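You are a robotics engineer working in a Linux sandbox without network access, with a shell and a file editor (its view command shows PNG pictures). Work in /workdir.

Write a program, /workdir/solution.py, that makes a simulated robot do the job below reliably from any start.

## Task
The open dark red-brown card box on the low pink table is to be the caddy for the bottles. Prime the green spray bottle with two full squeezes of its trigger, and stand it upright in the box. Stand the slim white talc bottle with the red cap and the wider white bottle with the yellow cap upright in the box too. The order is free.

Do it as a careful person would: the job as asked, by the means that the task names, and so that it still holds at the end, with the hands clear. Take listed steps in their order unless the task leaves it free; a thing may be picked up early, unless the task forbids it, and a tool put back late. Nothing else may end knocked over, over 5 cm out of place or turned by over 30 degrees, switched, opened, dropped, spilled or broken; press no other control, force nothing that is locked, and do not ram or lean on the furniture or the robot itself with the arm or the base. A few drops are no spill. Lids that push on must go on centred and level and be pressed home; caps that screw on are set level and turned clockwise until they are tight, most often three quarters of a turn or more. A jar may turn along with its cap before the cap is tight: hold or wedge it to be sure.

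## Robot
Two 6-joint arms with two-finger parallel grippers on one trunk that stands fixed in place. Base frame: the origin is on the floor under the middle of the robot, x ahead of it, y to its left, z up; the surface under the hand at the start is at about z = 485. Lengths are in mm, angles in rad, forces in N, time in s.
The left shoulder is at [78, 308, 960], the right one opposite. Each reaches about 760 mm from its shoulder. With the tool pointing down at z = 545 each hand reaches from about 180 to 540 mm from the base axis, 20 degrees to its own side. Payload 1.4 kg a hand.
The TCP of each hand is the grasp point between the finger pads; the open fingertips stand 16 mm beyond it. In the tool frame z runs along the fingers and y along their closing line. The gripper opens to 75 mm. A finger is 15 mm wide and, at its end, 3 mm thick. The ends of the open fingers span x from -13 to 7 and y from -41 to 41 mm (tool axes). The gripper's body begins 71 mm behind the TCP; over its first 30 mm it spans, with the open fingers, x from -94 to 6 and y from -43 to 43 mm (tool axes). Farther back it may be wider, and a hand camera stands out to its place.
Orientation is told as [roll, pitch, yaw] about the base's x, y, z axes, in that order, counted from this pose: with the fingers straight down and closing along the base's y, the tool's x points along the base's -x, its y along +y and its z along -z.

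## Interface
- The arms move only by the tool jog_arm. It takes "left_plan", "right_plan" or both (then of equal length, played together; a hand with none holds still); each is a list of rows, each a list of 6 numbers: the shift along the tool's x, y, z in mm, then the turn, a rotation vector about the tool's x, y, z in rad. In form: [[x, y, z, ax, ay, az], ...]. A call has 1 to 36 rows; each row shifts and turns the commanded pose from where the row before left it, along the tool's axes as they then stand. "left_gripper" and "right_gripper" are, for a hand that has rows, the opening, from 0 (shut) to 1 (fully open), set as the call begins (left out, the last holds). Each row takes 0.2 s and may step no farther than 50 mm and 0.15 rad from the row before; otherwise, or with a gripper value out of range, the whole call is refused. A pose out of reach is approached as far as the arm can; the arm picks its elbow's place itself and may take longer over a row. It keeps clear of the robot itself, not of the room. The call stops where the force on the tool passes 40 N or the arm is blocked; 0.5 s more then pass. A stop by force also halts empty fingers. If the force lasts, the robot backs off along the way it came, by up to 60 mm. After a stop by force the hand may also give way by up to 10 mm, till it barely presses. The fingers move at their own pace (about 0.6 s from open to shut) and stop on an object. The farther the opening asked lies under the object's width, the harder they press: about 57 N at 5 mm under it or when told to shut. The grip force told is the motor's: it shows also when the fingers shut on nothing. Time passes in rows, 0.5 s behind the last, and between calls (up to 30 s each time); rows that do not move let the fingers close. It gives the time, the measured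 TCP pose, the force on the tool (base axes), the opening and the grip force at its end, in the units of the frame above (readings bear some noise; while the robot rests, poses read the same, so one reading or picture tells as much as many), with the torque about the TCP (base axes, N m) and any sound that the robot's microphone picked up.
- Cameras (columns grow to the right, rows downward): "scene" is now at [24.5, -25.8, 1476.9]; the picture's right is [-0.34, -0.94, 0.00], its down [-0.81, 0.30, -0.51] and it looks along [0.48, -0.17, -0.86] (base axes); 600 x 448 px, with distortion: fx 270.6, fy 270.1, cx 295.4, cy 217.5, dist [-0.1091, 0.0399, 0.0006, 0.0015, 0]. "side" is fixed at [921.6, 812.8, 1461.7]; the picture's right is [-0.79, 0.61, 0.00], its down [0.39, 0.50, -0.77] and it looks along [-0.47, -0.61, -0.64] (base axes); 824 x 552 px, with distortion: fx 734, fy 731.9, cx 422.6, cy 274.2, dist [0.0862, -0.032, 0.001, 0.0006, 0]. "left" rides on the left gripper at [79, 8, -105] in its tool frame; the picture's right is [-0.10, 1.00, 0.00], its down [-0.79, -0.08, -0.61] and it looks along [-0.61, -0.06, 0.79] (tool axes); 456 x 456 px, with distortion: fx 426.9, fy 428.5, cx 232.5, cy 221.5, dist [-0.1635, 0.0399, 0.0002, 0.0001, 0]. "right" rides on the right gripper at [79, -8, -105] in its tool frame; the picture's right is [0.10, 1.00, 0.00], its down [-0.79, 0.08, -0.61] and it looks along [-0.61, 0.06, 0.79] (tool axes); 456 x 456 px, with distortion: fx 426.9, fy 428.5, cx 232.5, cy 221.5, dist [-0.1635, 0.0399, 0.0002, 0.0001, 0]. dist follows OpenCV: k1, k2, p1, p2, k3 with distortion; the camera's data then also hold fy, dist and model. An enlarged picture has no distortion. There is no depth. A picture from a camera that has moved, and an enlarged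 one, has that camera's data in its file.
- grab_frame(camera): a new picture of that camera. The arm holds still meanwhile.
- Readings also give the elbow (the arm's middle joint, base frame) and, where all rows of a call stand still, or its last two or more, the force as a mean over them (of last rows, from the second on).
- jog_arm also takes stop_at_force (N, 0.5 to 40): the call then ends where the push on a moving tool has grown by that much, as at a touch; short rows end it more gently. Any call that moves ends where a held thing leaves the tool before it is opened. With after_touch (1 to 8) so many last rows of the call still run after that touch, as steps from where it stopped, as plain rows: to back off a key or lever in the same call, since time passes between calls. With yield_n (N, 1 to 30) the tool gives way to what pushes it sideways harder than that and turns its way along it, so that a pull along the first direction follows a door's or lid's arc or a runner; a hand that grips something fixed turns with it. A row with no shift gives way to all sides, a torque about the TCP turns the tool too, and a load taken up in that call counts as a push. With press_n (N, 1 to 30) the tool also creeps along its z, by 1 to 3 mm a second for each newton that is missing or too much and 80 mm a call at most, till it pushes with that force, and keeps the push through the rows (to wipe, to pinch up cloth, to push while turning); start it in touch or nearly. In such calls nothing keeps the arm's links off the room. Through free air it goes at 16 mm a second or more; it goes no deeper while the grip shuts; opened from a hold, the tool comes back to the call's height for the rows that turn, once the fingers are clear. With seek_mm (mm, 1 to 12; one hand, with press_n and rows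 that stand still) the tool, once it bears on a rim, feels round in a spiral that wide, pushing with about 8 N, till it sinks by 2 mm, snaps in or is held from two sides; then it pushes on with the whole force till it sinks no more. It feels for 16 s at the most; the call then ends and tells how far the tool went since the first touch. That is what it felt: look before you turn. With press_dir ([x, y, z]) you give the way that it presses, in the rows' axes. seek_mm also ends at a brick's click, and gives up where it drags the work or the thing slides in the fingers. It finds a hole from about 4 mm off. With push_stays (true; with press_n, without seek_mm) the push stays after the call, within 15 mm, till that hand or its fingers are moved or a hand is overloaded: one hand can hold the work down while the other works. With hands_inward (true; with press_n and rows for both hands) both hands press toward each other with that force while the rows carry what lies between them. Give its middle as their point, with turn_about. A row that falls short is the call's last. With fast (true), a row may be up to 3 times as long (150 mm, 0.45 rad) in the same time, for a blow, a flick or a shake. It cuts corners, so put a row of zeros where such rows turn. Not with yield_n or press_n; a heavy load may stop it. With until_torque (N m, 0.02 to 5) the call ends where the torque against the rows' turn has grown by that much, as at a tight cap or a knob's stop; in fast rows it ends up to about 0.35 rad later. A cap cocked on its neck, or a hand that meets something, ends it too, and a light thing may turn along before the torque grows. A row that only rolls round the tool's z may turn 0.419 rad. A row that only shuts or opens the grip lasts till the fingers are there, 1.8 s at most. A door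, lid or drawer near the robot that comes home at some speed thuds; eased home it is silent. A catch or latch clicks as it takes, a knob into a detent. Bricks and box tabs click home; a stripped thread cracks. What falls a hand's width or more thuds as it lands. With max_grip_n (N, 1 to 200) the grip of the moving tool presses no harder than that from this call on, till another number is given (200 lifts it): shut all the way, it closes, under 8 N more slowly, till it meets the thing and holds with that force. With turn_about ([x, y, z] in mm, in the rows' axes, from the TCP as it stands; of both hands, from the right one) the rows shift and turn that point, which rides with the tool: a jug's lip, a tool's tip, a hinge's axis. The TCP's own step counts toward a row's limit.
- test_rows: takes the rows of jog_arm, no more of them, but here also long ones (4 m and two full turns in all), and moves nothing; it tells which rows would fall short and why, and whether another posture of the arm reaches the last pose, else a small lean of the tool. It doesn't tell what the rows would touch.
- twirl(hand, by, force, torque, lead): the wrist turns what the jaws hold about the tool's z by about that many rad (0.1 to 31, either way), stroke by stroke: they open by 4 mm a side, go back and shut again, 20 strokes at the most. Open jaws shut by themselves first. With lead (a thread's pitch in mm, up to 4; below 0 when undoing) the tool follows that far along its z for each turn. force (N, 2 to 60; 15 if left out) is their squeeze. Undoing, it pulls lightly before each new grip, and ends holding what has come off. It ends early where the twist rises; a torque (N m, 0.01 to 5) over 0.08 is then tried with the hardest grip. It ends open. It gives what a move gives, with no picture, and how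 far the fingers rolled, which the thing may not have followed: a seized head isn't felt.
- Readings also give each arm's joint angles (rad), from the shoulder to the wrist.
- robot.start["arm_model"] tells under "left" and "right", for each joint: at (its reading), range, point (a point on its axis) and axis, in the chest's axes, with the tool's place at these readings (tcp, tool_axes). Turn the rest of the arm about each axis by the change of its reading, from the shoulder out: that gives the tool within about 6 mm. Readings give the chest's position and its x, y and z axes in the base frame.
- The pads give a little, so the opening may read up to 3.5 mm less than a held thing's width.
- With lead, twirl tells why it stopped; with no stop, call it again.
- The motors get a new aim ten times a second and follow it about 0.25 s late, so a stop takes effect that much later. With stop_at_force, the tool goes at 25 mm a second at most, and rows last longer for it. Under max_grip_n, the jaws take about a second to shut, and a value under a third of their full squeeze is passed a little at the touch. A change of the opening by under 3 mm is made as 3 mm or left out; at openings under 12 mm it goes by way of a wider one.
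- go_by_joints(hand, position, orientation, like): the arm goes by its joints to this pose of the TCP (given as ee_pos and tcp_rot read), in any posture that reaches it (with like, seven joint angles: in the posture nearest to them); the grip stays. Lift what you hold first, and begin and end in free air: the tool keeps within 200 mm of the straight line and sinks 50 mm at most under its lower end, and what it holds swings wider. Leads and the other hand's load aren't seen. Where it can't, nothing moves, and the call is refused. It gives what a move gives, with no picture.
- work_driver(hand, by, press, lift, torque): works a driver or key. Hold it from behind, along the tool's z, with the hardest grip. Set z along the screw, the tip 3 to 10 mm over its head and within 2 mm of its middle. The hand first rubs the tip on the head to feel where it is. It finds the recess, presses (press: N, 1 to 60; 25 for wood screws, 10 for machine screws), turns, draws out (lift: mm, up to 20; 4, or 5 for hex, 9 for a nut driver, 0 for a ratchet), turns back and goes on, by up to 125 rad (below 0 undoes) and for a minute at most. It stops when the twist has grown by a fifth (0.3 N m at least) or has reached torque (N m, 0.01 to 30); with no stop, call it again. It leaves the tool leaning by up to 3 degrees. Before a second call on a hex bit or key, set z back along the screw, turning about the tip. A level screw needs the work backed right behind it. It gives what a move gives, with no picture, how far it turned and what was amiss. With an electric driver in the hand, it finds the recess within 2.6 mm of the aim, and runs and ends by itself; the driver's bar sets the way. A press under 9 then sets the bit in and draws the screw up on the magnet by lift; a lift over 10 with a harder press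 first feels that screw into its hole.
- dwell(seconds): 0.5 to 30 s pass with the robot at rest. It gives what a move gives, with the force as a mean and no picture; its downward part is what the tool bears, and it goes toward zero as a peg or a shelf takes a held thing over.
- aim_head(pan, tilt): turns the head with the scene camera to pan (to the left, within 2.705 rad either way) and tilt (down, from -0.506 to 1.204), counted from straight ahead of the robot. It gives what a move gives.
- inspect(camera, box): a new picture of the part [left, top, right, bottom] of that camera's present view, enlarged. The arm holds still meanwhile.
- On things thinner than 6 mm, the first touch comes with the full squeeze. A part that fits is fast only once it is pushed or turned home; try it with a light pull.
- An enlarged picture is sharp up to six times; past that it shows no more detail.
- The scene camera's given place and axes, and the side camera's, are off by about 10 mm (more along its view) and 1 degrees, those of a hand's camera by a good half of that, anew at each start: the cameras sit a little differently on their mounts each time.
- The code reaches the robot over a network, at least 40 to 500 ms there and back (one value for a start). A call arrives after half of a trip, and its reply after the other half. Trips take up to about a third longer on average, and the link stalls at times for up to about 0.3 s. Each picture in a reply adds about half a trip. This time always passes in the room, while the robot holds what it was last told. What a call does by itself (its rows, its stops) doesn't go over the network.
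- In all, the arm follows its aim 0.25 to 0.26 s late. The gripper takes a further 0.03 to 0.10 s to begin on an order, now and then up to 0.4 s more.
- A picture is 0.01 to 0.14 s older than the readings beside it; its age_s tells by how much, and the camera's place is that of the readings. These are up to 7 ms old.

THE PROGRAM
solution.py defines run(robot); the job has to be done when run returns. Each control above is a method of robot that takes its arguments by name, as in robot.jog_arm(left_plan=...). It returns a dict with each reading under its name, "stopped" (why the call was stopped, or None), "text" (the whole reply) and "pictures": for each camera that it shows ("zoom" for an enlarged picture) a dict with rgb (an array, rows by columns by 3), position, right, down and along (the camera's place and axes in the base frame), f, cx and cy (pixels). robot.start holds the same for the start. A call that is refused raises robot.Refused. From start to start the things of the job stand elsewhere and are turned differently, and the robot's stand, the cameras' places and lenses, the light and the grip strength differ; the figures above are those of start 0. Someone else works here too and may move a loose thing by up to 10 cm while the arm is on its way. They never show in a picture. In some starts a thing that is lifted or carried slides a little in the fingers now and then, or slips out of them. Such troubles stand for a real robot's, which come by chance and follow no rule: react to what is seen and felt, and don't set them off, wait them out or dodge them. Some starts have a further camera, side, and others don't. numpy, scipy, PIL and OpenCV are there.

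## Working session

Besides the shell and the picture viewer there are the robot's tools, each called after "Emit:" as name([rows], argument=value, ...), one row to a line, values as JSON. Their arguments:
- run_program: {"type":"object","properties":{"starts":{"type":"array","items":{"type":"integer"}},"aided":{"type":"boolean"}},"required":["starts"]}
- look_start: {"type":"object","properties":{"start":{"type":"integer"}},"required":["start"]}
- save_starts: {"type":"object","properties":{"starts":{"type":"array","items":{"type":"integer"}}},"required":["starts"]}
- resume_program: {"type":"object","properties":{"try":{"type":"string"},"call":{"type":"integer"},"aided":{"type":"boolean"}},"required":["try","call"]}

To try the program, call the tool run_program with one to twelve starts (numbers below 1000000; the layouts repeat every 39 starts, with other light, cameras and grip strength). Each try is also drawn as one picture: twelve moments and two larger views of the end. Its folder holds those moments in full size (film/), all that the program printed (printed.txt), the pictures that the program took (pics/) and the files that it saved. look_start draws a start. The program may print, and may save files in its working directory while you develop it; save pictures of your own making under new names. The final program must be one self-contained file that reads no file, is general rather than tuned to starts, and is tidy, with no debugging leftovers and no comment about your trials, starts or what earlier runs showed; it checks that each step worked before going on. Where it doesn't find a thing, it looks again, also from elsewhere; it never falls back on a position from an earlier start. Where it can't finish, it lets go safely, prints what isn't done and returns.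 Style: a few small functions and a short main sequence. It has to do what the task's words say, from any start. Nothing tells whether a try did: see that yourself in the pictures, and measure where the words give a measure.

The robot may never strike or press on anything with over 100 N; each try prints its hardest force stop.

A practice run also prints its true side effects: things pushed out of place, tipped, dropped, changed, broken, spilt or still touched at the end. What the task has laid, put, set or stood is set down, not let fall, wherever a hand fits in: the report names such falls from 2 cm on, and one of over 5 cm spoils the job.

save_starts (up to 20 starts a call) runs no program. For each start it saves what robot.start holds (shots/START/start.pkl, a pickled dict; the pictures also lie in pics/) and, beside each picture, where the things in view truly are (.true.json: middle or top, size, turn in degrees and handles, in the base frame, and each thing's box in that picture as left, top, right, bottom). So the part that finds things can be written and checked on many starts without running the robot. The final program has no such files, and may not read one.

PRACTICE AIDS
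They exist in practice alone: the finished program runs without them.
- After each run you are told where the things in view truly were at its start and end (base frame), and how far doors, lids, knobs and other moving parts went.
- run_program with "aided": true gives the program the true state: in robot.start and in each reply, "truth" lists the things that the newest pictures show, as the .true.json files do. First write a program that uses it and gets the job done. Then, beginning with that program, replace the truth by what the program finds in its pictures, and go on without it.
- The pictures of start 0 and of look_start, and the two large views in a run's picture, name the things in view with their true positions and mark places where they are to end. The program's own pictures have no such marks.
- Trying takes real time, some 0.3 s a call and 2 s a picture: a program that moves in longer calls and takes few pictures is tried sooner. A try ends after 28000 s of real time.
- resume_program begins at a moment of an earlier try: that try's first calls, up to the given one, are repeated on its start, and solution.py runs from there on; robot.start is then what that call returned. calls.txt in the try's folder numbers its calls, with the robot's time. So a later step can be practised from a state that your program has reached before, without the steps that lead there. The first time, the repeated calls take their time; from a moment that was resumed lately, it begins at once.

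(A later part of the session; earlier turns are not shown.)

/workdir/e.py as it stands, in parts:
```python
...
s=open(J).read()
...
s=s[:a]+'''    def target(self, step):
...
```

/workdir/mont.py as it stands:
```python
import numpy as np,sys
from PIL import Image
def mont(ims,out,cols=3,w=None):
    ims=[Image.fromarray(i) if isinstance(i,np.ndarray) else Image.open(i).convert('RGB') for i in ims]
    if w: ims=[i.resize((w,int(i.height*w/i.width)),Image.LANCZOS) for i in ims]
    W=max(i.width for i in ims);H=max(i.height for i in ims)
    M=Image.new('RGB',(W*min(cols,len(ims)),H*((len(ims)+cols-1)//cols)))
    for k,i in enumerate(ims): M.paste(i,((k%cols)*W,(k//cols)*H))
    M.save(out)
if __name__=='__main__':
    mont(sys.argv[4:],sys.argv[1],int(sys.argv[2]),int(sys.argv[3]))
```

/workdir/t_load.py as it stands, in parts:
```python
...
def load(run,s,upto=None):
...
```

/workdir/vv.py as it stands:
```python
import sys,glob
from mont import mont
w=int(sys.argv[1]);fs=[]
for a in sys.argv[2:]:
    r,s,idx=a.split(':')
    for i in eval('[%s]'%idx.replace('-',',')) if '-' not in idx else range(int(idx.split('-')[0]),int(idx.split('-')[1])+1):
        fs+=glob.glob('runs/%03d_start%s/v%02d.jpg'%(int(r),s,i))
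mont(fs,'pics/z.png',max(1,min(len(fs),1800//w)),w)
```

```bash
cd /workdir && sed -n '/163   290 STEP/,$p' runs/023_start127/log.txt | cut -c1-250; grep -E "^(18[0-9]|19[0-9]|20[0-9]) " runs/023_start127/lead.txt
```

```text
 163   290 STEP 2s stow spray l t67 h23 z147 askew 0
 163   290   way l None l t10 h32 z312 [525. 159.] room [93, 52, 71] lean 0 0.1s
 166   297  sight 34 l spray  q 0.63 m 0.7 s 0.9 [ 4.7  2.7 -1.9] [ 0.9 -0.8 -0.5] E [ 0.7 -0.5 -0.8  2.2  0.3 -2.6] [-7.3 15.9 -6.4] err [-5.4 16.9] yaw 2
 166   297   way l None l t67 h27 z186 [518. 168.] room [78, 81, 59] lean 0 0.1s
 171   305  sight 35 l spray  q 0.52 m 0.3 s 1.7 [-0.3 -1.2 -0.7] [-0.1  0.2 -1.2] E [ 0.9 -0.5 -0.8  2.2  0.6 -2.7] [-7.5 14.4 -6.4] err [-5.5 16.9] yaw 1
 175   310  sight 36 l spray  q 0.60 m 2.0 s 1.8 [5.7 3.2 2.9] [-0.9 -0.9  0.2] E [ 0.8 -0.3 -0.7  2.5  0.6 -2.5] [-9.1 11.8 -5.6] err [-4.3 17.8] yaw 1
 177   313  at [ 2.1  0.  -0.4]
 180   315  grip 31.4 50.6 trig -0.0
 182   320   way l spray l t67 h11 z224 [588. -38.] room [50, 68, 17] lean 1 0.1s
 187   328  hold 39 spray q 0.48 m 1.6 [-1.7 -0.4  1.1] [-0.1 -2.8  0.2] gap 31.4
 187   328  sight 40 l box UNSEEN q 0.00 m 0.0 s 8.5 [0. 0. 0.] [0. 0. 0.] E [ 0.8 -0.3 -0.7  2.5  0.6 -2.5] [-9.1 11.8 -5.6] err [-10.5  14.1] yaw -0
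 187   328   way l spray l t40 h8 z176 [369. 170.] room [16, 53, 37] lean 27 0.1s
 193   340  hold 41 spray q 0.54 m 1.4 [-1.2 -0.3  1.2] [-0.1 -3.5  0.2] gap 31.4
 193   340  sight 42 l box  q 0.79 m 1.8 s 3.8 [ 6.7  0.5 -2.4] [ 0.8 -0.   1.2] E [ 0.6 -0.5 -0.5  2.2 -0.2 -2.6] [-12.2  18.   -6.6] err [-9.6 13.2] yaw 0
 193   340   way l spray l t68 h12 z224 [590. -39.] room [39, 49, 17] lean 27 0.1s
 197   349 STOPPED stopped in row 4 (left hand): the arm was blocked; the commanded pose is now the measured  [('left', [581.4, -48.1, 802.1], 31.3), ('right', [342.7, -427.7, 921.2], 75.0)] []
 197   349 TROUBLE the left arm was stopped: stopped in row 4 (left hand): the arm was blocked; the commanded pose is now the measured one
 199   351  grip 31.3 50.3 trig -0.0
 202   355  hold 44 spray q 0.52 m 0.7 [-1.7 -0.3  0.4] [-0.1 -1.2  0.2] gap 31.3
 202   355   way l spray l t68 h52 z221 [498. 125.] room [66, 66, 44] lean 10 0.1s
 223   381  lower l t68 h52 z146 66/-2 54/-1 44/2 34/-0 24/-0 13/-2 9/-1 7/-2 4/-1 -1/-2 -2/3 -2/1 -> -4 xy [-0.1 -0.4] gap 31.3
 224   381  lean z 1 -1 deg
 229   389  sight 46 l spray UNSEEN q 0.22 m 0.4 s 2.5 [-1.2 -5.2  2.6] [ 0.3  0.9 -1.1] E [ 0.6 -0.5 -0.5  2.2 -0.2 -2.6] [-12.2  18.   -6.6] err [23.9 34.2] yaw 5
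 229   389 TROUBLE the spray bottle doesn't stand where it was put
 232   395   way l None l t-0 h-24 z435 [330. 420.] room [3, 58, 94] lean 0 0.1s
 238   407   way l None l t20 h22 z255 [404.  41.] room [93, 79, 64] lean 0 0.1s
 241   414  sight 47 l box  q 0.70 m 0.5 s 0.9 [-0.3 -4.7 -3. ] [-0.6 -0.4  0.7] E [ 0.7 -0.8 -0.6  3.2 -0.1 -2. ] [-9.  19.4 -4.1] err [-10.6  14.2] yaw -0
 241   414   way l None l t-0 h-24 z435 [330. 420.] room [90, 84, 88] lean 0 0.1s
 244   422   way r None r t-0 h-34 z222 [359.  49.] room [91, 68, 82] lean 0 0.1s
 248   429  sight 48 r spray  q 0.65 m 0.6 s 0.8 [ 0.4 -1.7 -0.7] [3.8 2.1 0.1] E [ 0.1 -0.   0.2  2.   0.6 -0.3] [-2.5  1.6  1.4] err [-13.8  13.2] yaw 0 LEAN 97
 248   429 pin 49 spray (array([456., 117.]), 'err [-13.8  13.2] yaw 0 LEAN 97')
 248   429 map 50 |box [589.  -9.] err [-10.6  14.2] yaw -0 |flask [ 276. -143.] err [-11.2   6.4] |posy [ 458. -188.] err [-16.6   8.3] |wide [609.  40.] err [-5.9 13.4] |talc [537. -22.] err [-7.3 12.3] |spray [456. 117.] err [-13.8  13.2] yaw 0 LE
 248   429 STEP 13s stow wide l t50 h-24 z124
 248   429   way r None r t-0 h24 z435 [ 330. -420.] room [85, 69, 90] lean 0 0.2s
 250   452   way l None l t20 h-5 z216 [534.  84.] room [88, 59, 72] lean 0 0.1s
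 253   459  sight 51 l wide  q 0.72 m 1.5 s 1.3 [ 0.2 -0.7  5.4] [-1.2  0.1 -0.1] E [ 0.6 -0.5 -0.5  3.   0.4 -2.1] [-8.7 17.6 -5.5] err [-6.3 13.5]
 253   459   way l None l t50 h-27 z188 [555. 102.] room [72, 58, 60] lean 0 0.1s
 255   462  sight 52 l wide  q 0.65 m 1.0 s 1.9 [1.  4.3 4.9] [-0.2 -0.3 -0.5] E [ 0.5 -0.4 -0.6  3.5  0.7 -2.3] [-8.  13.6 -8.1] err [-6.4 14.2]
 259   466  sight 53 l wide  q 0.64 m 2.7 s 1.5 [-3.2 -4.1  0.3] [1.  1.7 0.1] E [ 0.7 -0.4 -0.7  2.9  0.5 -2. ] [ -8.8  16.5 -10. ] err [-7.  13.1]
 261   469  at [0.7 0.  0.4]
 264   471  grip 26.2 49.9 trig -0.0
 267   476   way l wide l t50 h1 z202 [580. -59.] room [22, 62, 24] lean 1 0.1s
 271   483  hold 56 wide q 0.54 m 2.1 [-0.2 -0.4  2.6] [ 0.1 -3.1 -0.2] gap 26.2
 271   483  sight 57 l box UNSEEN q 0.00 m 0.0 s 8.3 [0. 0. 0.] [0. 0. 0.] E [ 0.7 -0.4 -0.7  2.9  0.5 -2. ] [ -8.8  16.5 -10. ] err [-10.6  14.2] yaw -0
 271   483   way l wide l t30 h7 z218 [398. 163.] room [23, 62, 62] lean 20 0.2s
 277   492  hold 58 wide q 0.63 m 0.6 [-0.8  0.4  0.6] [ 0.1 -2.2 -0.1] gap 26.2
 277   492  sight 59 l box  q 0.88 m 2.3 s 2.7 [ 0.2  3.8 -8.5] [ 1.2  0.7 -0.1] E [ 0.6 -0.5 -0.6  1.8 -0.2 -2.5] [-13.1  20.4  -9.4] err [-9.7 13.6] yaw -0
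 277   492   way l wide l t50 h1 z201 [585. -62.] room [61, 62, 25] lean 19 0.2s
 296   515  lower l t50 h1 z126 79/4 68/3 61/3 51/-1 36/2 29/4 19/0 16/1 9/7 6/3 7/-1 -> 5 xy [ 1.5 -1.1] gap 26.2
 297   515  lean z 5 2 deg
 301   522  sight 61 l wide  q 0.64 m 1.6 s 2.1 [ 6.3 -5.3  4.4] [-0.4 -1.3  2.5] E [ 0.5 -0.2 -0.5  2.2 -0.3 -2.6] [-13.1  22.5  -8.9] err [-10.2  11.8]
 304   528   way l None l t-0 h-24 z435 [330. 420.] room [80, 75, 97] lean 0 0.1s
 308   536   way r None r t-10 h-35 z190 [336.  23.] room [88, 64, 79] lean 0 0.2s
 312   544  sight 62 r spray  q 0.59 m 0.2 s 0.3 [-3.7 -2.8 -0.6] [-2.4 -1.  -0.3] E [ 0.1 -0.1  0.2  2.   0.7 -0.4] [-2.4  1.7  1.5] err [-17.2  11. ] yaw -0 LEAN 96
 312   544 pin 63 spray (array([453., 115.]), 'err [-17.2  11. ] yaw -0 LEAN 96')
 312   544 map 64 |box [589.  -9.] err [-10.6  14.2] yaw -0 |flask [ 276. -143.] err [-11.2   6.4] |posy [ 458. -188.] err [-16.9   8.4] |talc [537. -22.] err [-7.  12.4] |spray [453. 115.] err [-17.2  11. ] yaw -0 LEAN 96 |wide [591. -65.] err [-6.8
 312   544 STEP 2s stow spray l t-6 h-94 z24 askew 0
 312   544   way r None r t-0 h24 z435 [ 330. -420.] room [80, 65, 90] lean 0 0.2s
 316   559   way l None l t-10 h46 z221 [329.  26.] room [96, 67, 75] lean 0 0.1s
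 319   565  sight 65 l spray  q 0.66 m 1.2 s 0.4 [-4.8  1.1 -6.5] [-0.7 -0.3  0.6] E [ 0.5 -0.4 -0.6  2.4 -0.3 -2.4] [-9.7 22.2 -6.2] err [-17.7  11.3] yaw 0 LEAN 96
 319   565   way l None l t-6 h-93 z122 [336.  13.] room [74, 24, 24] lean 0 0.2s
 322   578  sight 66 l spray  q 0.64 m 0.8 s 0.7 [ 1.7 -1.  -0.9] [-5.  -1.2 -0.2] E [ 0.5 -0.4 -0.6  2.6 -0.2 -2.5] [-10.5  21.5  -5.5] err [-17.5  11.4] yaw 0 LEAN 94
 326   582  sight 67 l spray  q 0.68 m 0.5 s 1.1 [ 1.8  0.9 -1.5] [2.4 2.  0.1] E [ 0.4 -0.4 -0.6  2.5 -0.1 -2.5] [-12.   21.5  -4.9] err [-16.9  11.6] yaw 0 LEAN 94
 327   584  at [ 0.8 -0.9  0.5]
 330   586  grip 30.6 50.3 trig -0.0
 333   591   way l spray l t90 h-38 z223 [602.   8.] room [39, 31, 15] lean 93 0.2s
 339   607  hold 70 spray q 0.50 m 2.0 [-3.5  0.5 -0. ] [ 0.1  9.1 -0.6] gap 30.4
 339   607  sight 71 l box UNSEEN q 0.00 m 0.0 s 12.4 [0. 0. 0.] [0. 0. 0.] E [ 0.4 -0.4 -0.6  2.5 -0.1 -2.5] [-12.   21.5  -4.9] err [-10.6  14.2] yaw -0
 339   607   way l spray l t40 h8 z176 [369. 170.] room [-3, 53, 49] lean 41 0.1s
 347   622  hold 72 spray q 0.69 m 0.4 [ 1.1  0.4 -0.5] [ 0.1 -0.2 -0.2] gap 30.4
 347   622  sight 73 l box  q 0.74 m 0.3 s 4.2 [ 0.1  0.8 -1.9] [ 0.5 -0.   0.8] E [ 0.4 -0.5 -0.6  2.3 -0.6 -2.7] [-11.3  24.7  -5. ] err [-10.6  13.9] yaw 0
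 347   622   way l spray l t81 h-38 z226 [603.   8.] room [48, 25, 15] lean 41 0.1s
 365   647  lower l t81 h-38 z151 63/-1 57/3 46/1 35/1 28/1 15/1 13/1 9/-4 4/1 3/6 3/2 -> 1 xy [1.2 0. ] gap 30.4
 366   647  lean z 5 1 deg
 370   654  sight 75 l spray  q 0.54 m 1.8 s 1.8 [  7.2 -11.6   4.4] [-0.4 -0.3  1.4] E [ 0.6 -0.1 -0.7  2.5 -0.8 -2.4] [-13.8  28.9  -5.4] err [-14.3  25.3] yaw 4
 373   660   way l None l t-0 h-24 z435 [330. 420.] room [-85, 90, 94] lean 0 0.1s
 378   673   way r None r t20 h-33 z294 [498. -12.] room [92, 75, 70] lean 0 0.1s
 382   681  sight 76 r spray  q 0.62 m 1.9 s 1.6 [-5.2 -0.1  6.4] [ 1.2 -1.3  0. ] E [ 0.1  0.1  0.4  2.7  0.6 -0.4] [0.2 3.9 0.3] err [-11.7  10.7] yaw 0
 382   681 pin 77 spray (array([609., -14.]), 'err [-11.7  10.7] yaw 0')
 382   681 map 78 |box [589.  -9.] err [-10.5  14.4] yaw 0 |flask [ 276. -143.] err [-11.4   6.2] |posy [ 458. -188.] err [-16.7   8.1] |talc [537. -22.] err [-7.3 12.5] |wide [592. -68.] err [-6.5 12.3] |spray [609. -14.] err [-11.7  10.7] yaw 0
 382   681 STEP 0s None
 382   681   way r None r t-0 h24 z435 [ 330. -420.] room [69, 74, 91] lean 0 0.1s
 385   691 END
182 l 14 q [-0.35, 1.17, 1.73, -0.88, 0.45, -0.17] lead [-3, -55, -10, -80, 9, -2] miss [6.7 1.4 2. ]
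183 l 40 q [-0.35, 0.71, 1.84, -0.53, 0.45, -0.17] lead [-5, -45, -44, -78, 17, -3] miss [ 5.8  3.3 -3.4]
184 l 14 q [-0.35, 0.71, 1.82, -0.52, 0.46, -0.17] lead [-8, -21, -49, -81, 22, -3] miss [-1.1  1.2 -1.7]
185 l 40 q [-0.64, 0.92, 1.46, -0.41, 0.23, -0.06] lead [-9, -26, -30, -94, 2, 0] miss [-0.9  0.8  2.2]
186 l 21 q [-0.65, 1.27, 1.39, -0.68, 0.22, -0.05] lead [-5, -24, -27, -120, -2, -5] miss [ 1.3 -1.  -0.7]
188 l 21 q [-0.64, 0.95, 1.48, -0.44, 0.21, -0.05] lead [-6, -47, -27, -89, 12, -6] miss [13.   1.2  3.8]
189 l 14 q [-0.64, 0.93, 1.47, -0.42, 0.22, -0.05] lead [-7, -48, -32, -89, 10, -6] miss [ 3.3  1.3 -0. ]
190 l 40 q [-0.41, 0.2, 2.26, -0.12, 0.08, -0.06] lead [-3, -36, -16, -53, -4, 3] miss [-26.3  -1.3  -6.3]
191 l 14 q [-0.4, 0.23, 2.27, -0.1, 0.07, -0.05] lead [-1, -8, -14, -43, -2, -1] miss [-5.9 -1.4 -1.3]
192 l 37 q [-0.47, 0.87, 2.49, -0.94, 0.12, -0.11] lead [-8, -9, -17, -45, 5, -8] miss [-3.7  0.1  1.4]
194 l 39 q [-0.4, 0.24, 2.28, -0.09, 0.07, -0.06] lead [1, -27, -30, -41, -6, 9] miss [ 7.4 -0.6 -0.3]
195 l 14 q [-0.4, 0.24, 2.27, -0.09, 0.07, -0.06] lead [2, -26, -39, -45, -6, 11] miss [ 3.7 -0.2 -0.2]
196 l 40 q [-0.65, 0.96, 1.43, -0.38, 0.25, -0.04] lead [-9, -16, -39, -98, 13, 0] miss [17.2  4.1 -0.7]
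200 l 14 q [-0.65, 0.95, 1.45, -0.24, 0.25, -0.05] lead [-2, -80, -55, -76, 11, -3] miss [32.2  1.9  9.6]
201 l 14 q [-0.65, 0.9, 1.42, -0.21, 0.25, -0.05] lead [-4, -76, -47, -92, 14, -7] miss [-2.3  0.7 -1. ]
203 l 40 q [-0.65, 0.88, 1.42, -0.16, 0.25, -0.06] lead [-2, -87, -58, -90, 13, -1] miss [11.3 -0.2  2. ]
204 l 14 q [-0.65, 0.86, 1.39, -0.15, 0.25, -0.05] lead [-2, -77, -49, -100, 14, -1] miss [-7.9 -0.7 -2.8]
205 l 14 q [-0.65, 0.85, 1.4, -0.16, 0.24, -0.05] lead [-3, -66, -45, -100, 18, -1] miss [-8.2  0.2 -2.3]
206 l 14 q [-0.65, 0.86, 1.4, -0.16, 0.25, -0.05] lead [-4, -57, -45, -99, 19, -3] miss [-5.5  0.5 -2.1]
207 l 40 q [-0.68, 0.64, 1.84, -0.14, 1.01, -0.7] lead [-5, -67, -30, -67, 62, -11] miss [  0.7 -12.8   0.4]
208 l 14 q [-0.68, 0.63, 1.87, -0.13, 1.04, -0.69] lead [-8, -69, -38, -47, 71, -19] miss [1.8 0.  1.8]
209 l 40 q [-0.69, 1.03, 1.85, -0.52, 1.07, -0.71] lead [-4, -35, -60, -41, 55, -15] miss [-11.9  -0.5  -4.9]
```

```bash
cd /workdir && python vv.py 700 023:109:60,61 023:127:45,46 && ls runs/023_start127/film
```

```text
00_0s.png
01_21s.png
02_73s.png
03_104s.png
04_132s.png
05_175s.png
06_222s.png
07_277s.png
08_351s.png
09_471s.png
10_590s.png
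11_691s.png
```

View /workdir/pics/z.png

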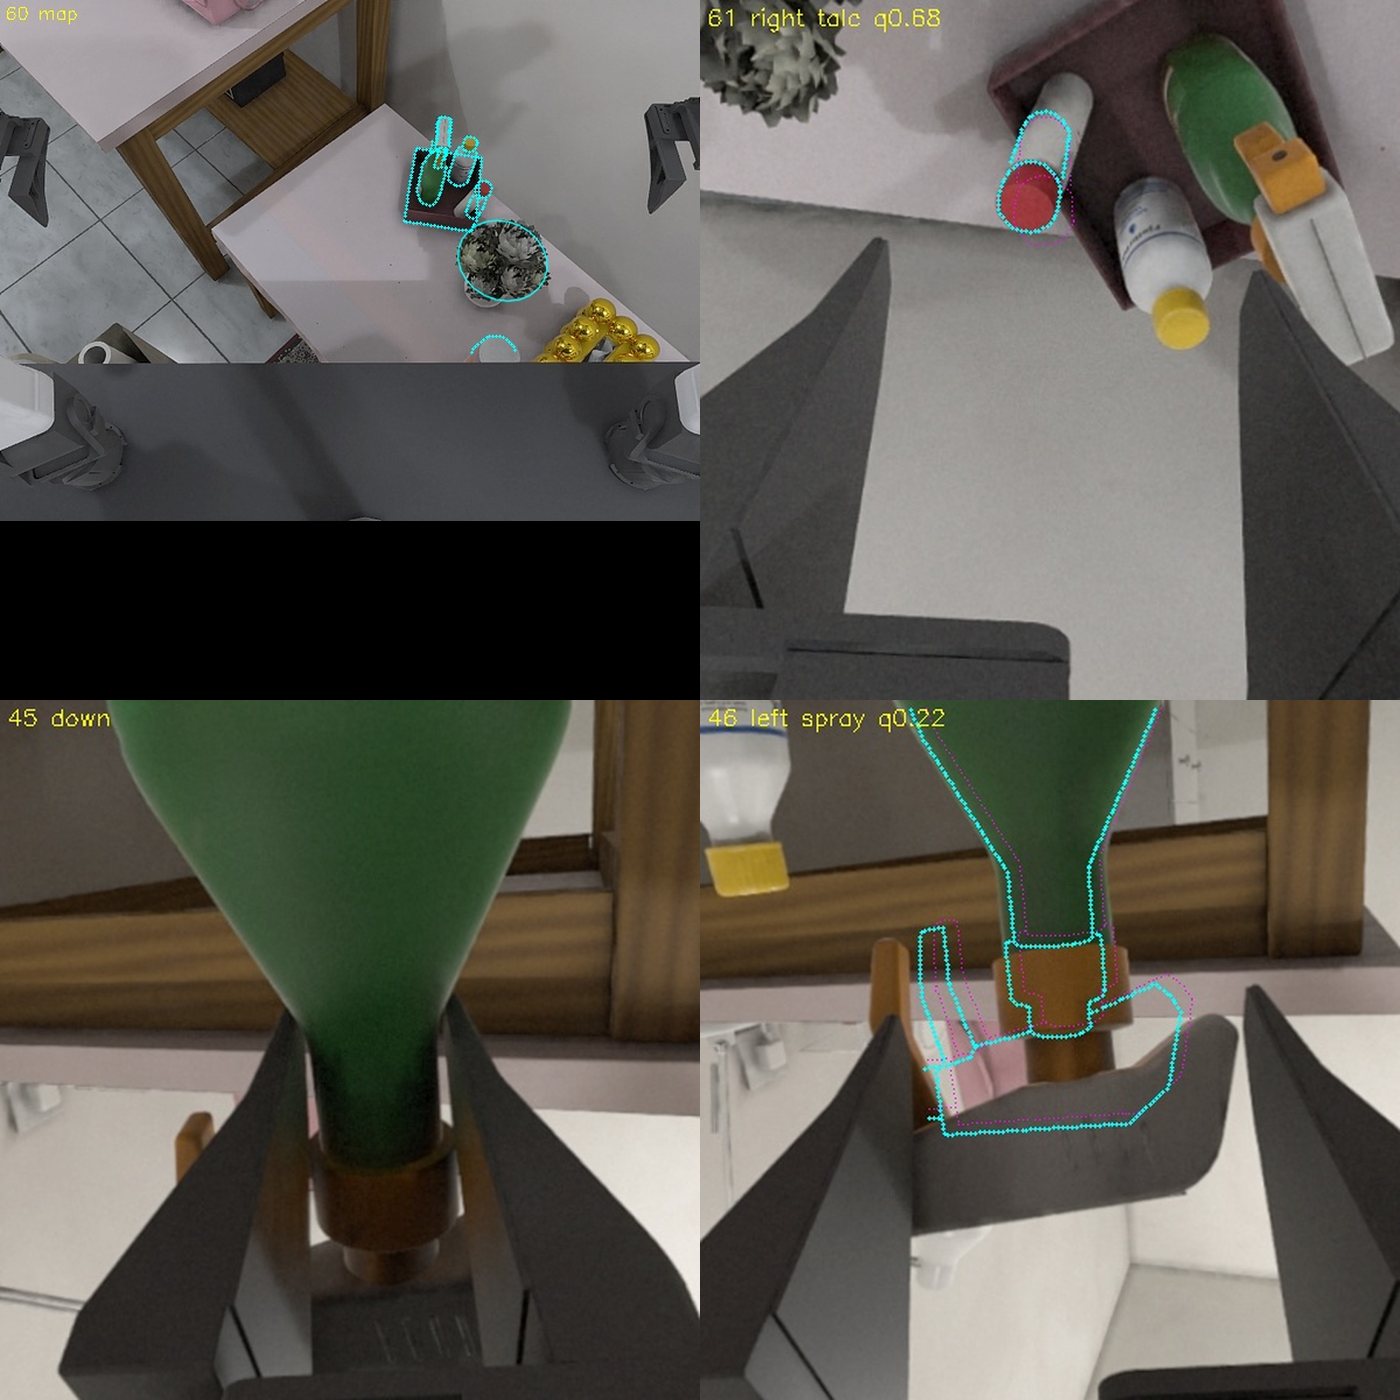

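```bash
cd /workdir && grep -E "^(21[5-9]|22[0-9]|23[0-2]) " runs/023_start127/lead.txt; sed -n '222,230p' runs/023_start127/calls.txt | cut -c1-260; python - <<'E'
from PIL import Image
im=Image.open('runs/023_start109/v60.jpg');print(im.size)
W=im.size[0]/700
a=im.crop([int(x*W) for x in (390,100,530,240)]).resize((840,840),Image.LANCZOS)
import pickle
pic,P,tr,hid=pickle.load(open('runs/023_start109/n60.pkl','rb'))
import numpy as np
b=Image.fromarray((255*(pic['rgb']/255)**.7).astype('uint8')).crop([int(x*W) for x in (390,100,530,240)]).resize((840,840),Image.LANCZOS)
o=Image.new('RGB',(1680,840));o.paste(a,(0,0));o.paste(b,(840,0));o.save('pics/z.png')
E
```

```text
215 l 14 q [-0.68, 1.24, 1.74, -0.6, 1.05, -0.7] lead [-3, -39, -70, -35, 69, -17] miss [ 0.5 -0.   0.3]
216 l 14 q [-0.68, 1.27, 1.71, -0.61, 1.05, -0.7] lead [-3, -41, -68, -33, 66, -19] miss [ 0.3 -0.2  0.1]
217 l 14 q [-0.68, 1.29, 1.71, -0.62, 1.05, -0.7] lead [-2, -45, -69, -25, 63, -20] miss [0.7 0.6 0.5]
218 l 14 q [-0.68, 1.29, 1.7, -0.61, 1.05, -0.71] lead [-3, -35, -77, -27, 60, -13] miss [-2.2  0.2 -1.1]
219 l 14 q [-0.68, 1.31, 1.69, -0.61, 1.05, -0.7] lead [-2, -30, -78, -36, 60, -5] miss [-1.3 -0.4 -0.8]
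220 l 14 q [-0.68, 1.32, 1.68, -0.63, 1.05, -0.69] lead [-2, -35, -78, -27, 58, -16] miss [0.9 1.1 0.8]
221 l 14 q [-0.68, 1.33, 1.67, -0.63, 1.05, -0.71] lead [-3, -29, -78, -18, 55, -21] miss [-3.1 -2.1 -0.3]
222 l 14 q [-0.68, 1.34, 1.66, -0.63, 1.05, -0.71] lead [-3, -24, -72, -18, 51, -14] miss [-4.2 -3.7 -0.1]
226 l 14 q [-0.91, 1.17, 1.84, -0.19, 1.16, -1.13] lead [-3, -10, 4, 4, 5, -4] miss [11.8 16.9 -0.9]
227 l 14 q [-0.91, 1.16, 1.82, -0.25, 1.18, -1.11] lead [-1, -10, -4, -4, 5, 4] miss [-0.5 -0.6 -0.6]
231 l 14 q [-1.15, 1.11, 1.65, 0.58, 1.19, -1.78] lead [-3, -4, -4, 4, -5, -4] miss [ 1.8 -0.8  0.5]
222 378.4 s jog_arm
223 381.2 s jog_arm
224 381.2 s grab_frame
225 382.9 s jog_arm
226 385.9 s jog_arm
227 387.3 s jog_arm
228 388.9 s jog_arm
229 389.0 s grab_frame
230 390.5 s jog_arm
(600, 447)
```

View /workdir/pics/z.png

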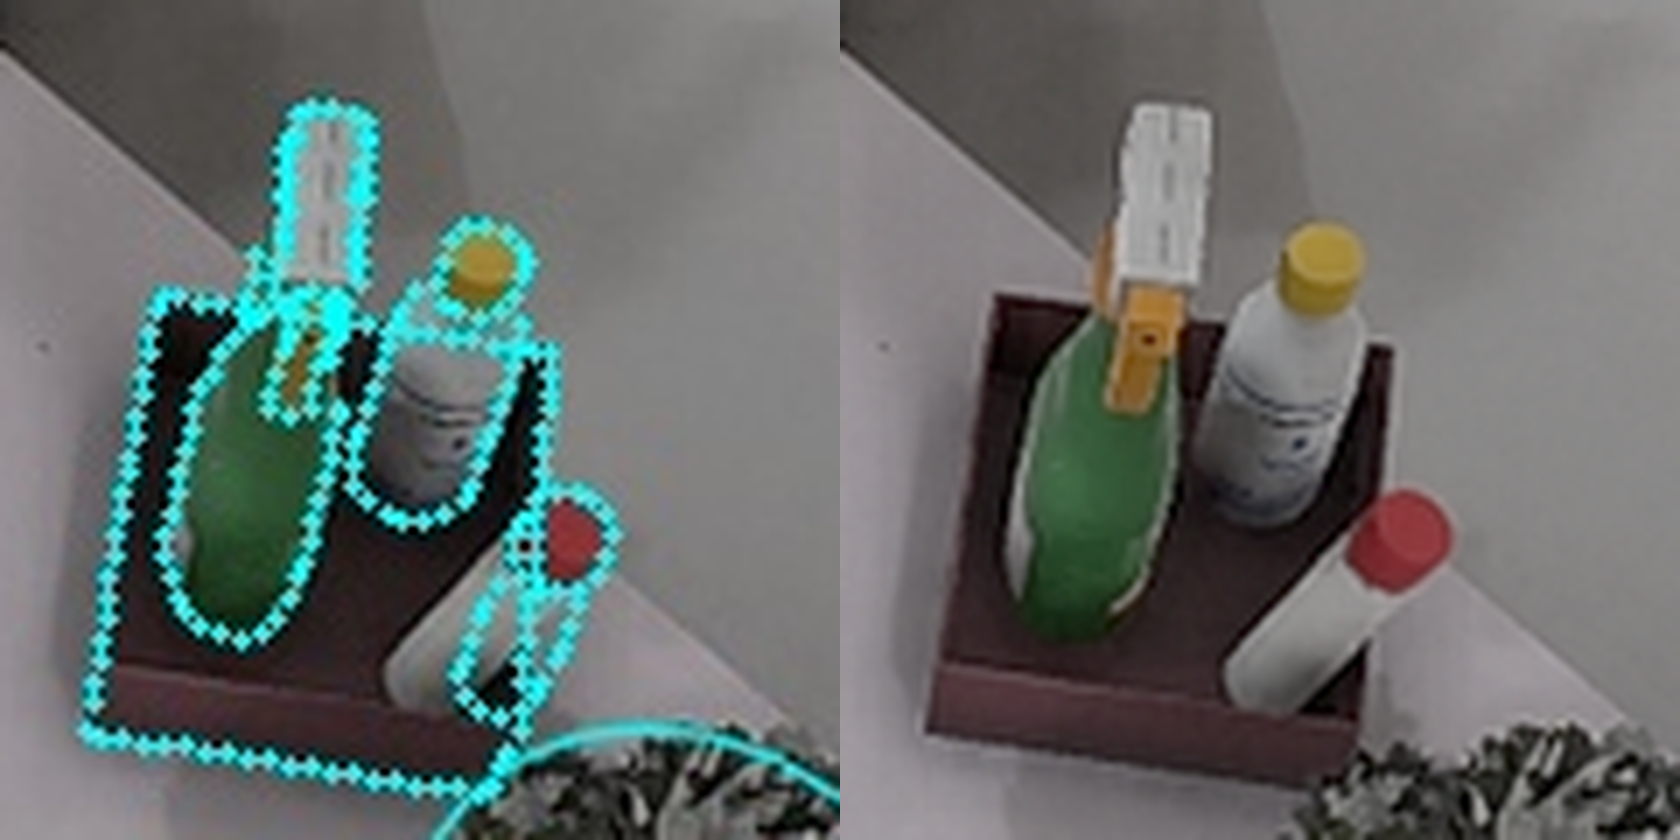

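```bash
cd /workdir && grep " map " runs/023_start109/log.txt | grep -o "^.\{18\}\||talc[^|]*" | paste - - ; python - <<'E'
from PIL import Image
import pickle,glob,re,numpy as np
fs=sorted(glob.glob('runs/023_start109/n*.pkl'),key=lambda f:int(re.findall(r'n(\d+).pkl',f)[0]));print(fs)
ims=[]
for f in fs:
    d=pickle.load(open(f,'rb'))
    if d[0]['rgb'].shape[1]!=600: continue
    W=600/700
    ims.append(Image.fromarray((255*(d[0]['rgb']/255)**.7).astype('uint8')).crop([int(x*W) for x in (390,100,530,240)]).resize((400,400),Image.LANCZOS))
o=Image.new('RGB',(1600,800))
for i,a in enumerate(ims[:8]): o.paste(a,(400*(i%4),400*(i//4)))
o.save('pics/z.png')
E
```

```text
  33    69 map 7 |	|talc [ 237. -149.] err [ -8.3 -15.4] 
  81   179 map 17 	|talc [ 581. -242.] err [  7.7 -23.3]
 141   288 map 29 	|talc [ 581. -242.] err [  7.8 -23.2] 
 196   376 map 38 	|talc [ 581. -242.] err [  8.3 -23. ] 
 239   449 map 48 	|talc [ 582. -270.] err [  8.3 -34.8] 
 297   537 map 60 	|talc [ 581. -273.] err [  7.1 -37.7] 
 361   639 map 76 	|talc [459. -48.] err [  7.8 -12.1]
 407   713 map 86 	|talc [ 631. -251.] err [  7.5 -22.6]
['runs/023_start109/n04.pkl', 'runs/023_start109/n06.pkl', 'runs/023_start109/n07.pkl', 'runs/023_start109/n17.pkl', 'runs/023_start109/n29.pkl', 'runs/023_start109/n38.pkl', 'runs/023_start109/n48.pkl', 'runs/023_start109/n60.pkl', 'runs/023_start109/n75.pkl', 'runs/023_start109/n76.pkl', 'runs/023_start109/n86.pkl']
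```

View /workdir/pics/z.png

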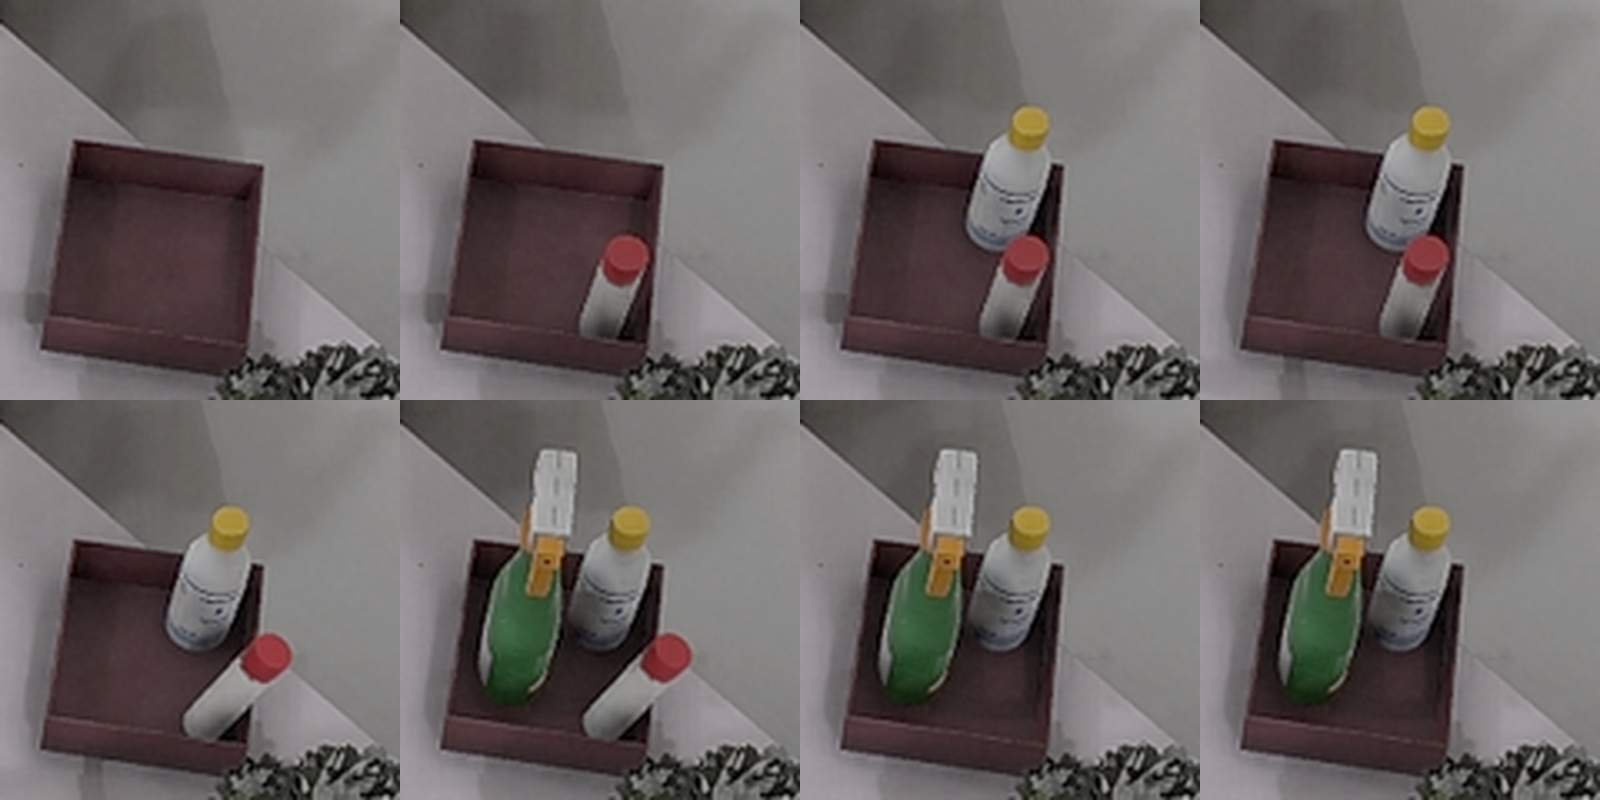

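```bash
cd /workdir && sed -n '/196   376 STEP/,/239   449 STEP/p' runs/023_start109/log.txt | cut -c1-200; awk '$1>=196 && $1<=239' runs/023_start109/lead.txt; ls runs/023_start109/ runs/023_start109/film | grep -v "pkl\|jpg"
```

```text
 196   376 STEP 1s prime spray r t78 h57 z152 askew 0
 196   376   way r None r t20 h32 z294 [498. -64.] room [99, 67, 76] lean 0 0.1s
 199   383  sight 39 r spray  q 0.60 m 2.0 s 1.3 [ 0.8  4.6 -6.6] [-0.2 -0.2 -1.7] E [-0.4 -1.  -0.4  1.  -0.3 -2.8] [ -2.9 -19.5  -6.3] err [  0.8 -13.4] yaw -1
 199   383   way r None r t78 h64 z172 [547. -64.] room [79, 55, 15] lean 0 0.1s
 205   394  sight 40 r spray  q 0.46 m 3.1 s 1.7 [ 5.  -6.4  5.6] [ 0.2 -1.8  2.2] E [-0.4 -0.7 -0.4  1.5 -0.9 -1.9] [ -5.8 -12.4  -6.8] err [  1.3 -14.3] yaw 1
 208   398  sight 41 r spray  q 0.53 m 1.7 s 1.9 [-2.   0.3  0.1] [-0.4  0.   2.4] E [-0.7 -0.8 -0.3  1.4 -1.1 -1.8] [-7.3 -9.7 -7. ] err [  0.8 -14.5] yaw 2
 210   401  at [ 0.9 -0.8  0.8]
 214   404  grip 46.2 27.6 trig 20.0
 219   412  sight 44 r spray  q 0.54 m 0.6 s 1.8 [-5.1  0.4 -0. ] [-0.3 -0.4  2.8] E [-0.8 -0.8 -0.3  1.4 -1.  -1.7] [-6.2 -9.2 -7.2] err [  2.8 -16.6] yaw 8
 222   416  sight 45 r spray  q 0.56 m 0.8 s 1.9 [-1.3  1.6  1.3] [-0.7  0.4 -3.1] E [-0.8 -0.7 -0.3  1.3 -0.7 -1.9] [-5.5 -9.7 -8.5] err [  1.7 -15.1] yaw 5
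 224   419  at [1.5 0.3 0.3]
 228   423  grip 48.1 26.8 trig 20.0
 234   436   way r None r t-0 h24 z435 [ 330. -420.] room [13, 42, 97] lean 0 0.3s
 239   449 map 48 |box [ 629. -205.] err [  2.9 -20. ] yaw -0 |posy [ 390. -271.] err [ -1.5 -20.3] |flask [ 201. -221.] err [ -3.1 -17.3] |talc [ 582. -270.] err [  8.3 -34.8] |wide [ 675. -248.] err
 239   449 STEP 1s stow spray r t40 h-32 z207 askew 0
197 r 40 q [0.5, 0.87, 1.1, 0.86, 0.19, -0.48] lead [3, 10, -4, -4, 5, -4] miss [ 1.3 -3.  -4.6]
198 r 40 q [0.5, 0.97, 1.18, 0.7, 0.2, -0.48] lead [3, 10, 4, -4, 5, -1] miss [-4.1 -1.7 -1.3]
200 r 40 q [0.51, 0.92, 1.1, 0.84, 0.2, -0.48] lead [3, -10, -4, 4, 5, -1] miss [4.  2.  5.8]
201 r 14 q [0.51, 0.91, 1.09, 0.85, 0.2, -0.48] lead [-1, -10, -4, 4, 5, 0] miss [1.2 1.4 1.7]
202 r 40 q [0.21, 0.96, 1.43, -0.03, 1.28, -0.72] lead [-3, 10, 4, -4, 5, -4] miss [-8.2 -1.7 -0.9]
203 r 14 q [0.21, 0.98, 1.43, -0.02, 1.28, -0.74] lead [-3, 10, -1, 2, 5, -4] miss [4.1 2.4 0.5]
204 r 21 q [0.21, 1.49, 1.18, -0.31, 1.28, -0.72] lead [-3, 10, -4, -4, 5, 4] miss [-2.8 -2.9 -0.5]
207 r 14 q [0.29, 1.6, 1.03, -0.39, 1.25, -0.61] lead [3, 10, -4, -4, -5, 4] miss [ 0.6  1.2 -0.4]
209 r 14 q [0.37, 1.73, 0.77, -0.3, 1.22, -0.57] lead [3, 10, -4, 4, -5, 4] miss [-0.9 -2.3 -1.5]
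210 r 14 q [0.37, 1.74, 0.75, -0.3, 1.22, -0.56] lead [3, 10, 4, -4, -1, 4] miss [ 0.9 -0.8  0.8]
216 r 14 q [0.2, 1.6, 0.89, 0.16, 1.35, -1.03] lead [-3, -10, -4, 4, 5, -4] miss [-8.4 -3.6  0.8]
217 r 14 q [0.19, 1.6, 0.89, 0.16, 1.35, -1.03] lead [-3, 10, -4, 4, 5, -4] miss [-7.6 -4.6 -1.2]
221 r 14 q [0.29, 1.66, 0.82, -0.03, 1.32, -0.84] lead [3, 10, -4, -4, -5, 4] miss [ 0.4  0.4 -0.2]
223 r 14 q [0.38, 1.69, 0.85, -0.35, 1.21, -0.55] lead [3, 10, -4, -4, -5, 4] miss [ 0.6 -1.5 -1.7]
224 r 14 q [0.38, 1.69, 0.87, -0.38, 1.21, -0.55] lead [3, 8, 4, -4, -3, 4] miss [1.5 0.3 0.3]
230 r 14 q [0.2, 1.54, 1.03, 0.01, 1.34, -0.96] lead [-3, -10, -4, 4, 5, -4] miss [-6.8 -3.8  1.5]
233 r 14 q [0.01, 1.69, 0.5, 1.21, 1.36, -1.8] lead [-3, 10, -4, 4, -5, -4] miss [-3.4  0.1 -0.5]
235 r 21 q [0.01, 1.12, 0.69, 1.5, 1.36, -1.72] lead [-2, -10, 0, 4, -4, 4] miss [ 4.5  2.  -0.8]
236 r 40 q [-0.32, 0.27, 1.72, 1.13, 0.02, -0.3] lead [-3, -10, 4, -4, -5, 4] miss [-1.3  1.6  0.2]
237 r 40 q [-0.32, 0.28, 1.73, 1.12, 0.01, -0.3] lead [-3, 3, 4, -4, -5, 3] miss [1.1 0.7 0.3]
runs/023_start109/:
calls.txt
film
film.png
lead.txt
log.txt
pics
printed.txt
solution.py

runs/023_start109/film:
00_0s.png
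01_27s.png
02_52s.png
03_116s.png
04_144s.png
05_178s.png
06_233s.png
07_296s.png
08_371s.png
09_491s.png
10_607s.png
11_713s.png
```

```bash
cd /workdir && cat > solution.py <<'E'
import numpy as np, cv2
def run(robot):
    print({k:v for k,v in robot.start.items() if k.startswith('left')})
    def snap(i):
        for c in ('left','side'):
            try:
                r=robot.grab_frame(camera=c) if c=='left' else robot.inspect(camera='scene',box=[150,100,330,235])
                p=list(r['pictures'].values())[0]
                cv2.imwrite('x%d_%s.jpg'%(i,c),(255*(p['rgb'][...,::-1]/255)**.7).astype('uint8'))
            except Exception as e: print(e)
    snap(0)
    r=robot.jog_arm(left_plan=[[0]*6]*4,left_gripper=48/75,max_grip_n=200);print(r['left_ee_pos'],r['left_tcp_rot'],r['left_finger_gap'],r['left_wrist_force']);snap(1)
    for i in range(2,6):
        r=robot.jog_arm(left_plan=[[0,0,-6,0,0,0]]*2);print(r['left_ee_pos'],r['left_tcp_rot'],r['left_finger_gap'],r['left_wrist_force']);snap(i)
E
```

```text
(no output)
```

Emit:
resume_program(try="023_start127", call=223)

```text
start 127: the program ran to its end; ended at 389 s after 17 calls; force stops 0; side effects: spray is still touched; picture: runs/024_start127/film.png
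truly, at the start (base frame, mm): water spray bottle trigger middle [629.0, 131.0, 665.0], turned to -0.0 degrees (shut 0.0, open 20.0); water spray bottle middle [621.0, 161.0, 597.0], turned 105.0 degrees; gift case top [600.0, -23.0, 489.0], turned -44.0 degrees; talc bottle middle [450.0, -44.0, 538.0], turned 118.0 degrees; micellar water bottle middle [433.0, 110.0, 551.0], turned -178.0 degrees; flask cap middle [287.0, -149.0, 703.0], turned 45.0 degrees; white silk posy middle [475.0, -196.0, 597.0], turned 45.0 degrees; talc bottle cap middle [450.0, -44.0, 585.0], turned 118.0 degrees; lid middle [433.0, 110.0, 612.0], turned -178.0 degrees; vacuum flask middle [287.0, -149.0, 596.0], turned 45.0 degrees; small vase middle [479.0, -200.0, 533.0], turned 45.0 degrees; bubble tissue box middle [321.0, -369.0, 533.0], turned 42.0 degrees; keepsake box middle [600.0, -23.0, 510.0], turned -44.0 degrees
truly, at the end (base frame, mm): water spray bottle trigger middle [494.0, 69.0, 668.0], turned to -0.0 degrees (shut 0.0, open 20.0); water spray bottle middle [497.0, 100.0, 600.0], turned 112.0 degrees; gift case top [600.0, -23.0, 489.0], turned -44.0 degrees; talc bottle middle [544.0, -34.0, 542.0], turned 105.0 degrees; micellar water bottle middle [615.0, 27.0, 555.0], turned 179.0 degrees; talc bottle cap middle [544.0, -34.0, 589.0], turned 105.0 degrees; lid middle [615.0, 27.0, 616.0], turned 179.0 degrees; keepsake box middle [600.0, -23.0, 510.0], turned -44.0 degrees; white silk posy middle [475.0, -196.0, 597.0], turned 45.0 degrees; vacuum flask middle [287.0, -149.0, 596.0], turned 45.0 degrees; flask cap middle [287.0, -149.0, 703.0], turned 45.0 degrees; small vase middle [479.0, -200.0, 533.0], turned 45.0 degrees; bubble tissue box middle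 [321.0, -369.0, 533.0], turned 42.0 degrees
truly, parts that move: water spray bottle trigger turns from 0 (shut) to 20 (open) degrees: -0 at the start, -0 to 20 on the way, -0 at the end
{'left_ee_pos': [506.3, 104.2, 632.1], 'left_tcp_rot': [0.003, -1.218, 0.492], 'left_wrist_force': [1.9, -2.8, 1.2], 'left_wrist_torque': [0.01, 0.08, -0.09], 'left_finger_gap': 31.3, 'left_gripper_force': 50.2, 'left_joint angles': [0.684, 1.344, 0.0, 1.693, -0.696, 2.621, 0.696], 'left_elbow': [275.1, 125.1, 1020.0], "left joints allow a turn about the tool's z of": [2.793, -1.396]}
[502.6, 108.0, 628.6] [0.049, -1.211, 0.448] 48.5 [1.6, -4.1, 0.8]
[495.2, 105.0, 629.5] [0.011, -1.211, 0.489] 48.5 [4.7, -1.9, -4.8]
[481.3, 99.8, 630.7] [0.051, -1.201, 0.448] 48.5 [3.2, -1.0, -3.8]
[468.8, 95.0, 631.1] [0.096, -1.189, 0.401] 48.4 [2.9, -1.0, -2.8]
[454.6, 95.5, 631.5] [0.169, -1.177, 0.333] 48.4 [3.0, -0.5, -4.4]
```

```bash
cd /workdir && python - <<'E'
from PIL import Image
o=Image.new('RGB',(456*3,456*2+2*342))
for i in range(6):
    o.paste(Image.open(f'runs/024_start127/x{i}_left.jpg'),(456*(i%3),456*(i//3)))
    o.paste(Image.open(f'runs/024_start127/x{i}_side.jpg').resize((456,342)),(456*(i%3),912+342*(i//3)))
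o.save('pics/z.png')
E
```

```text
(no output)
```

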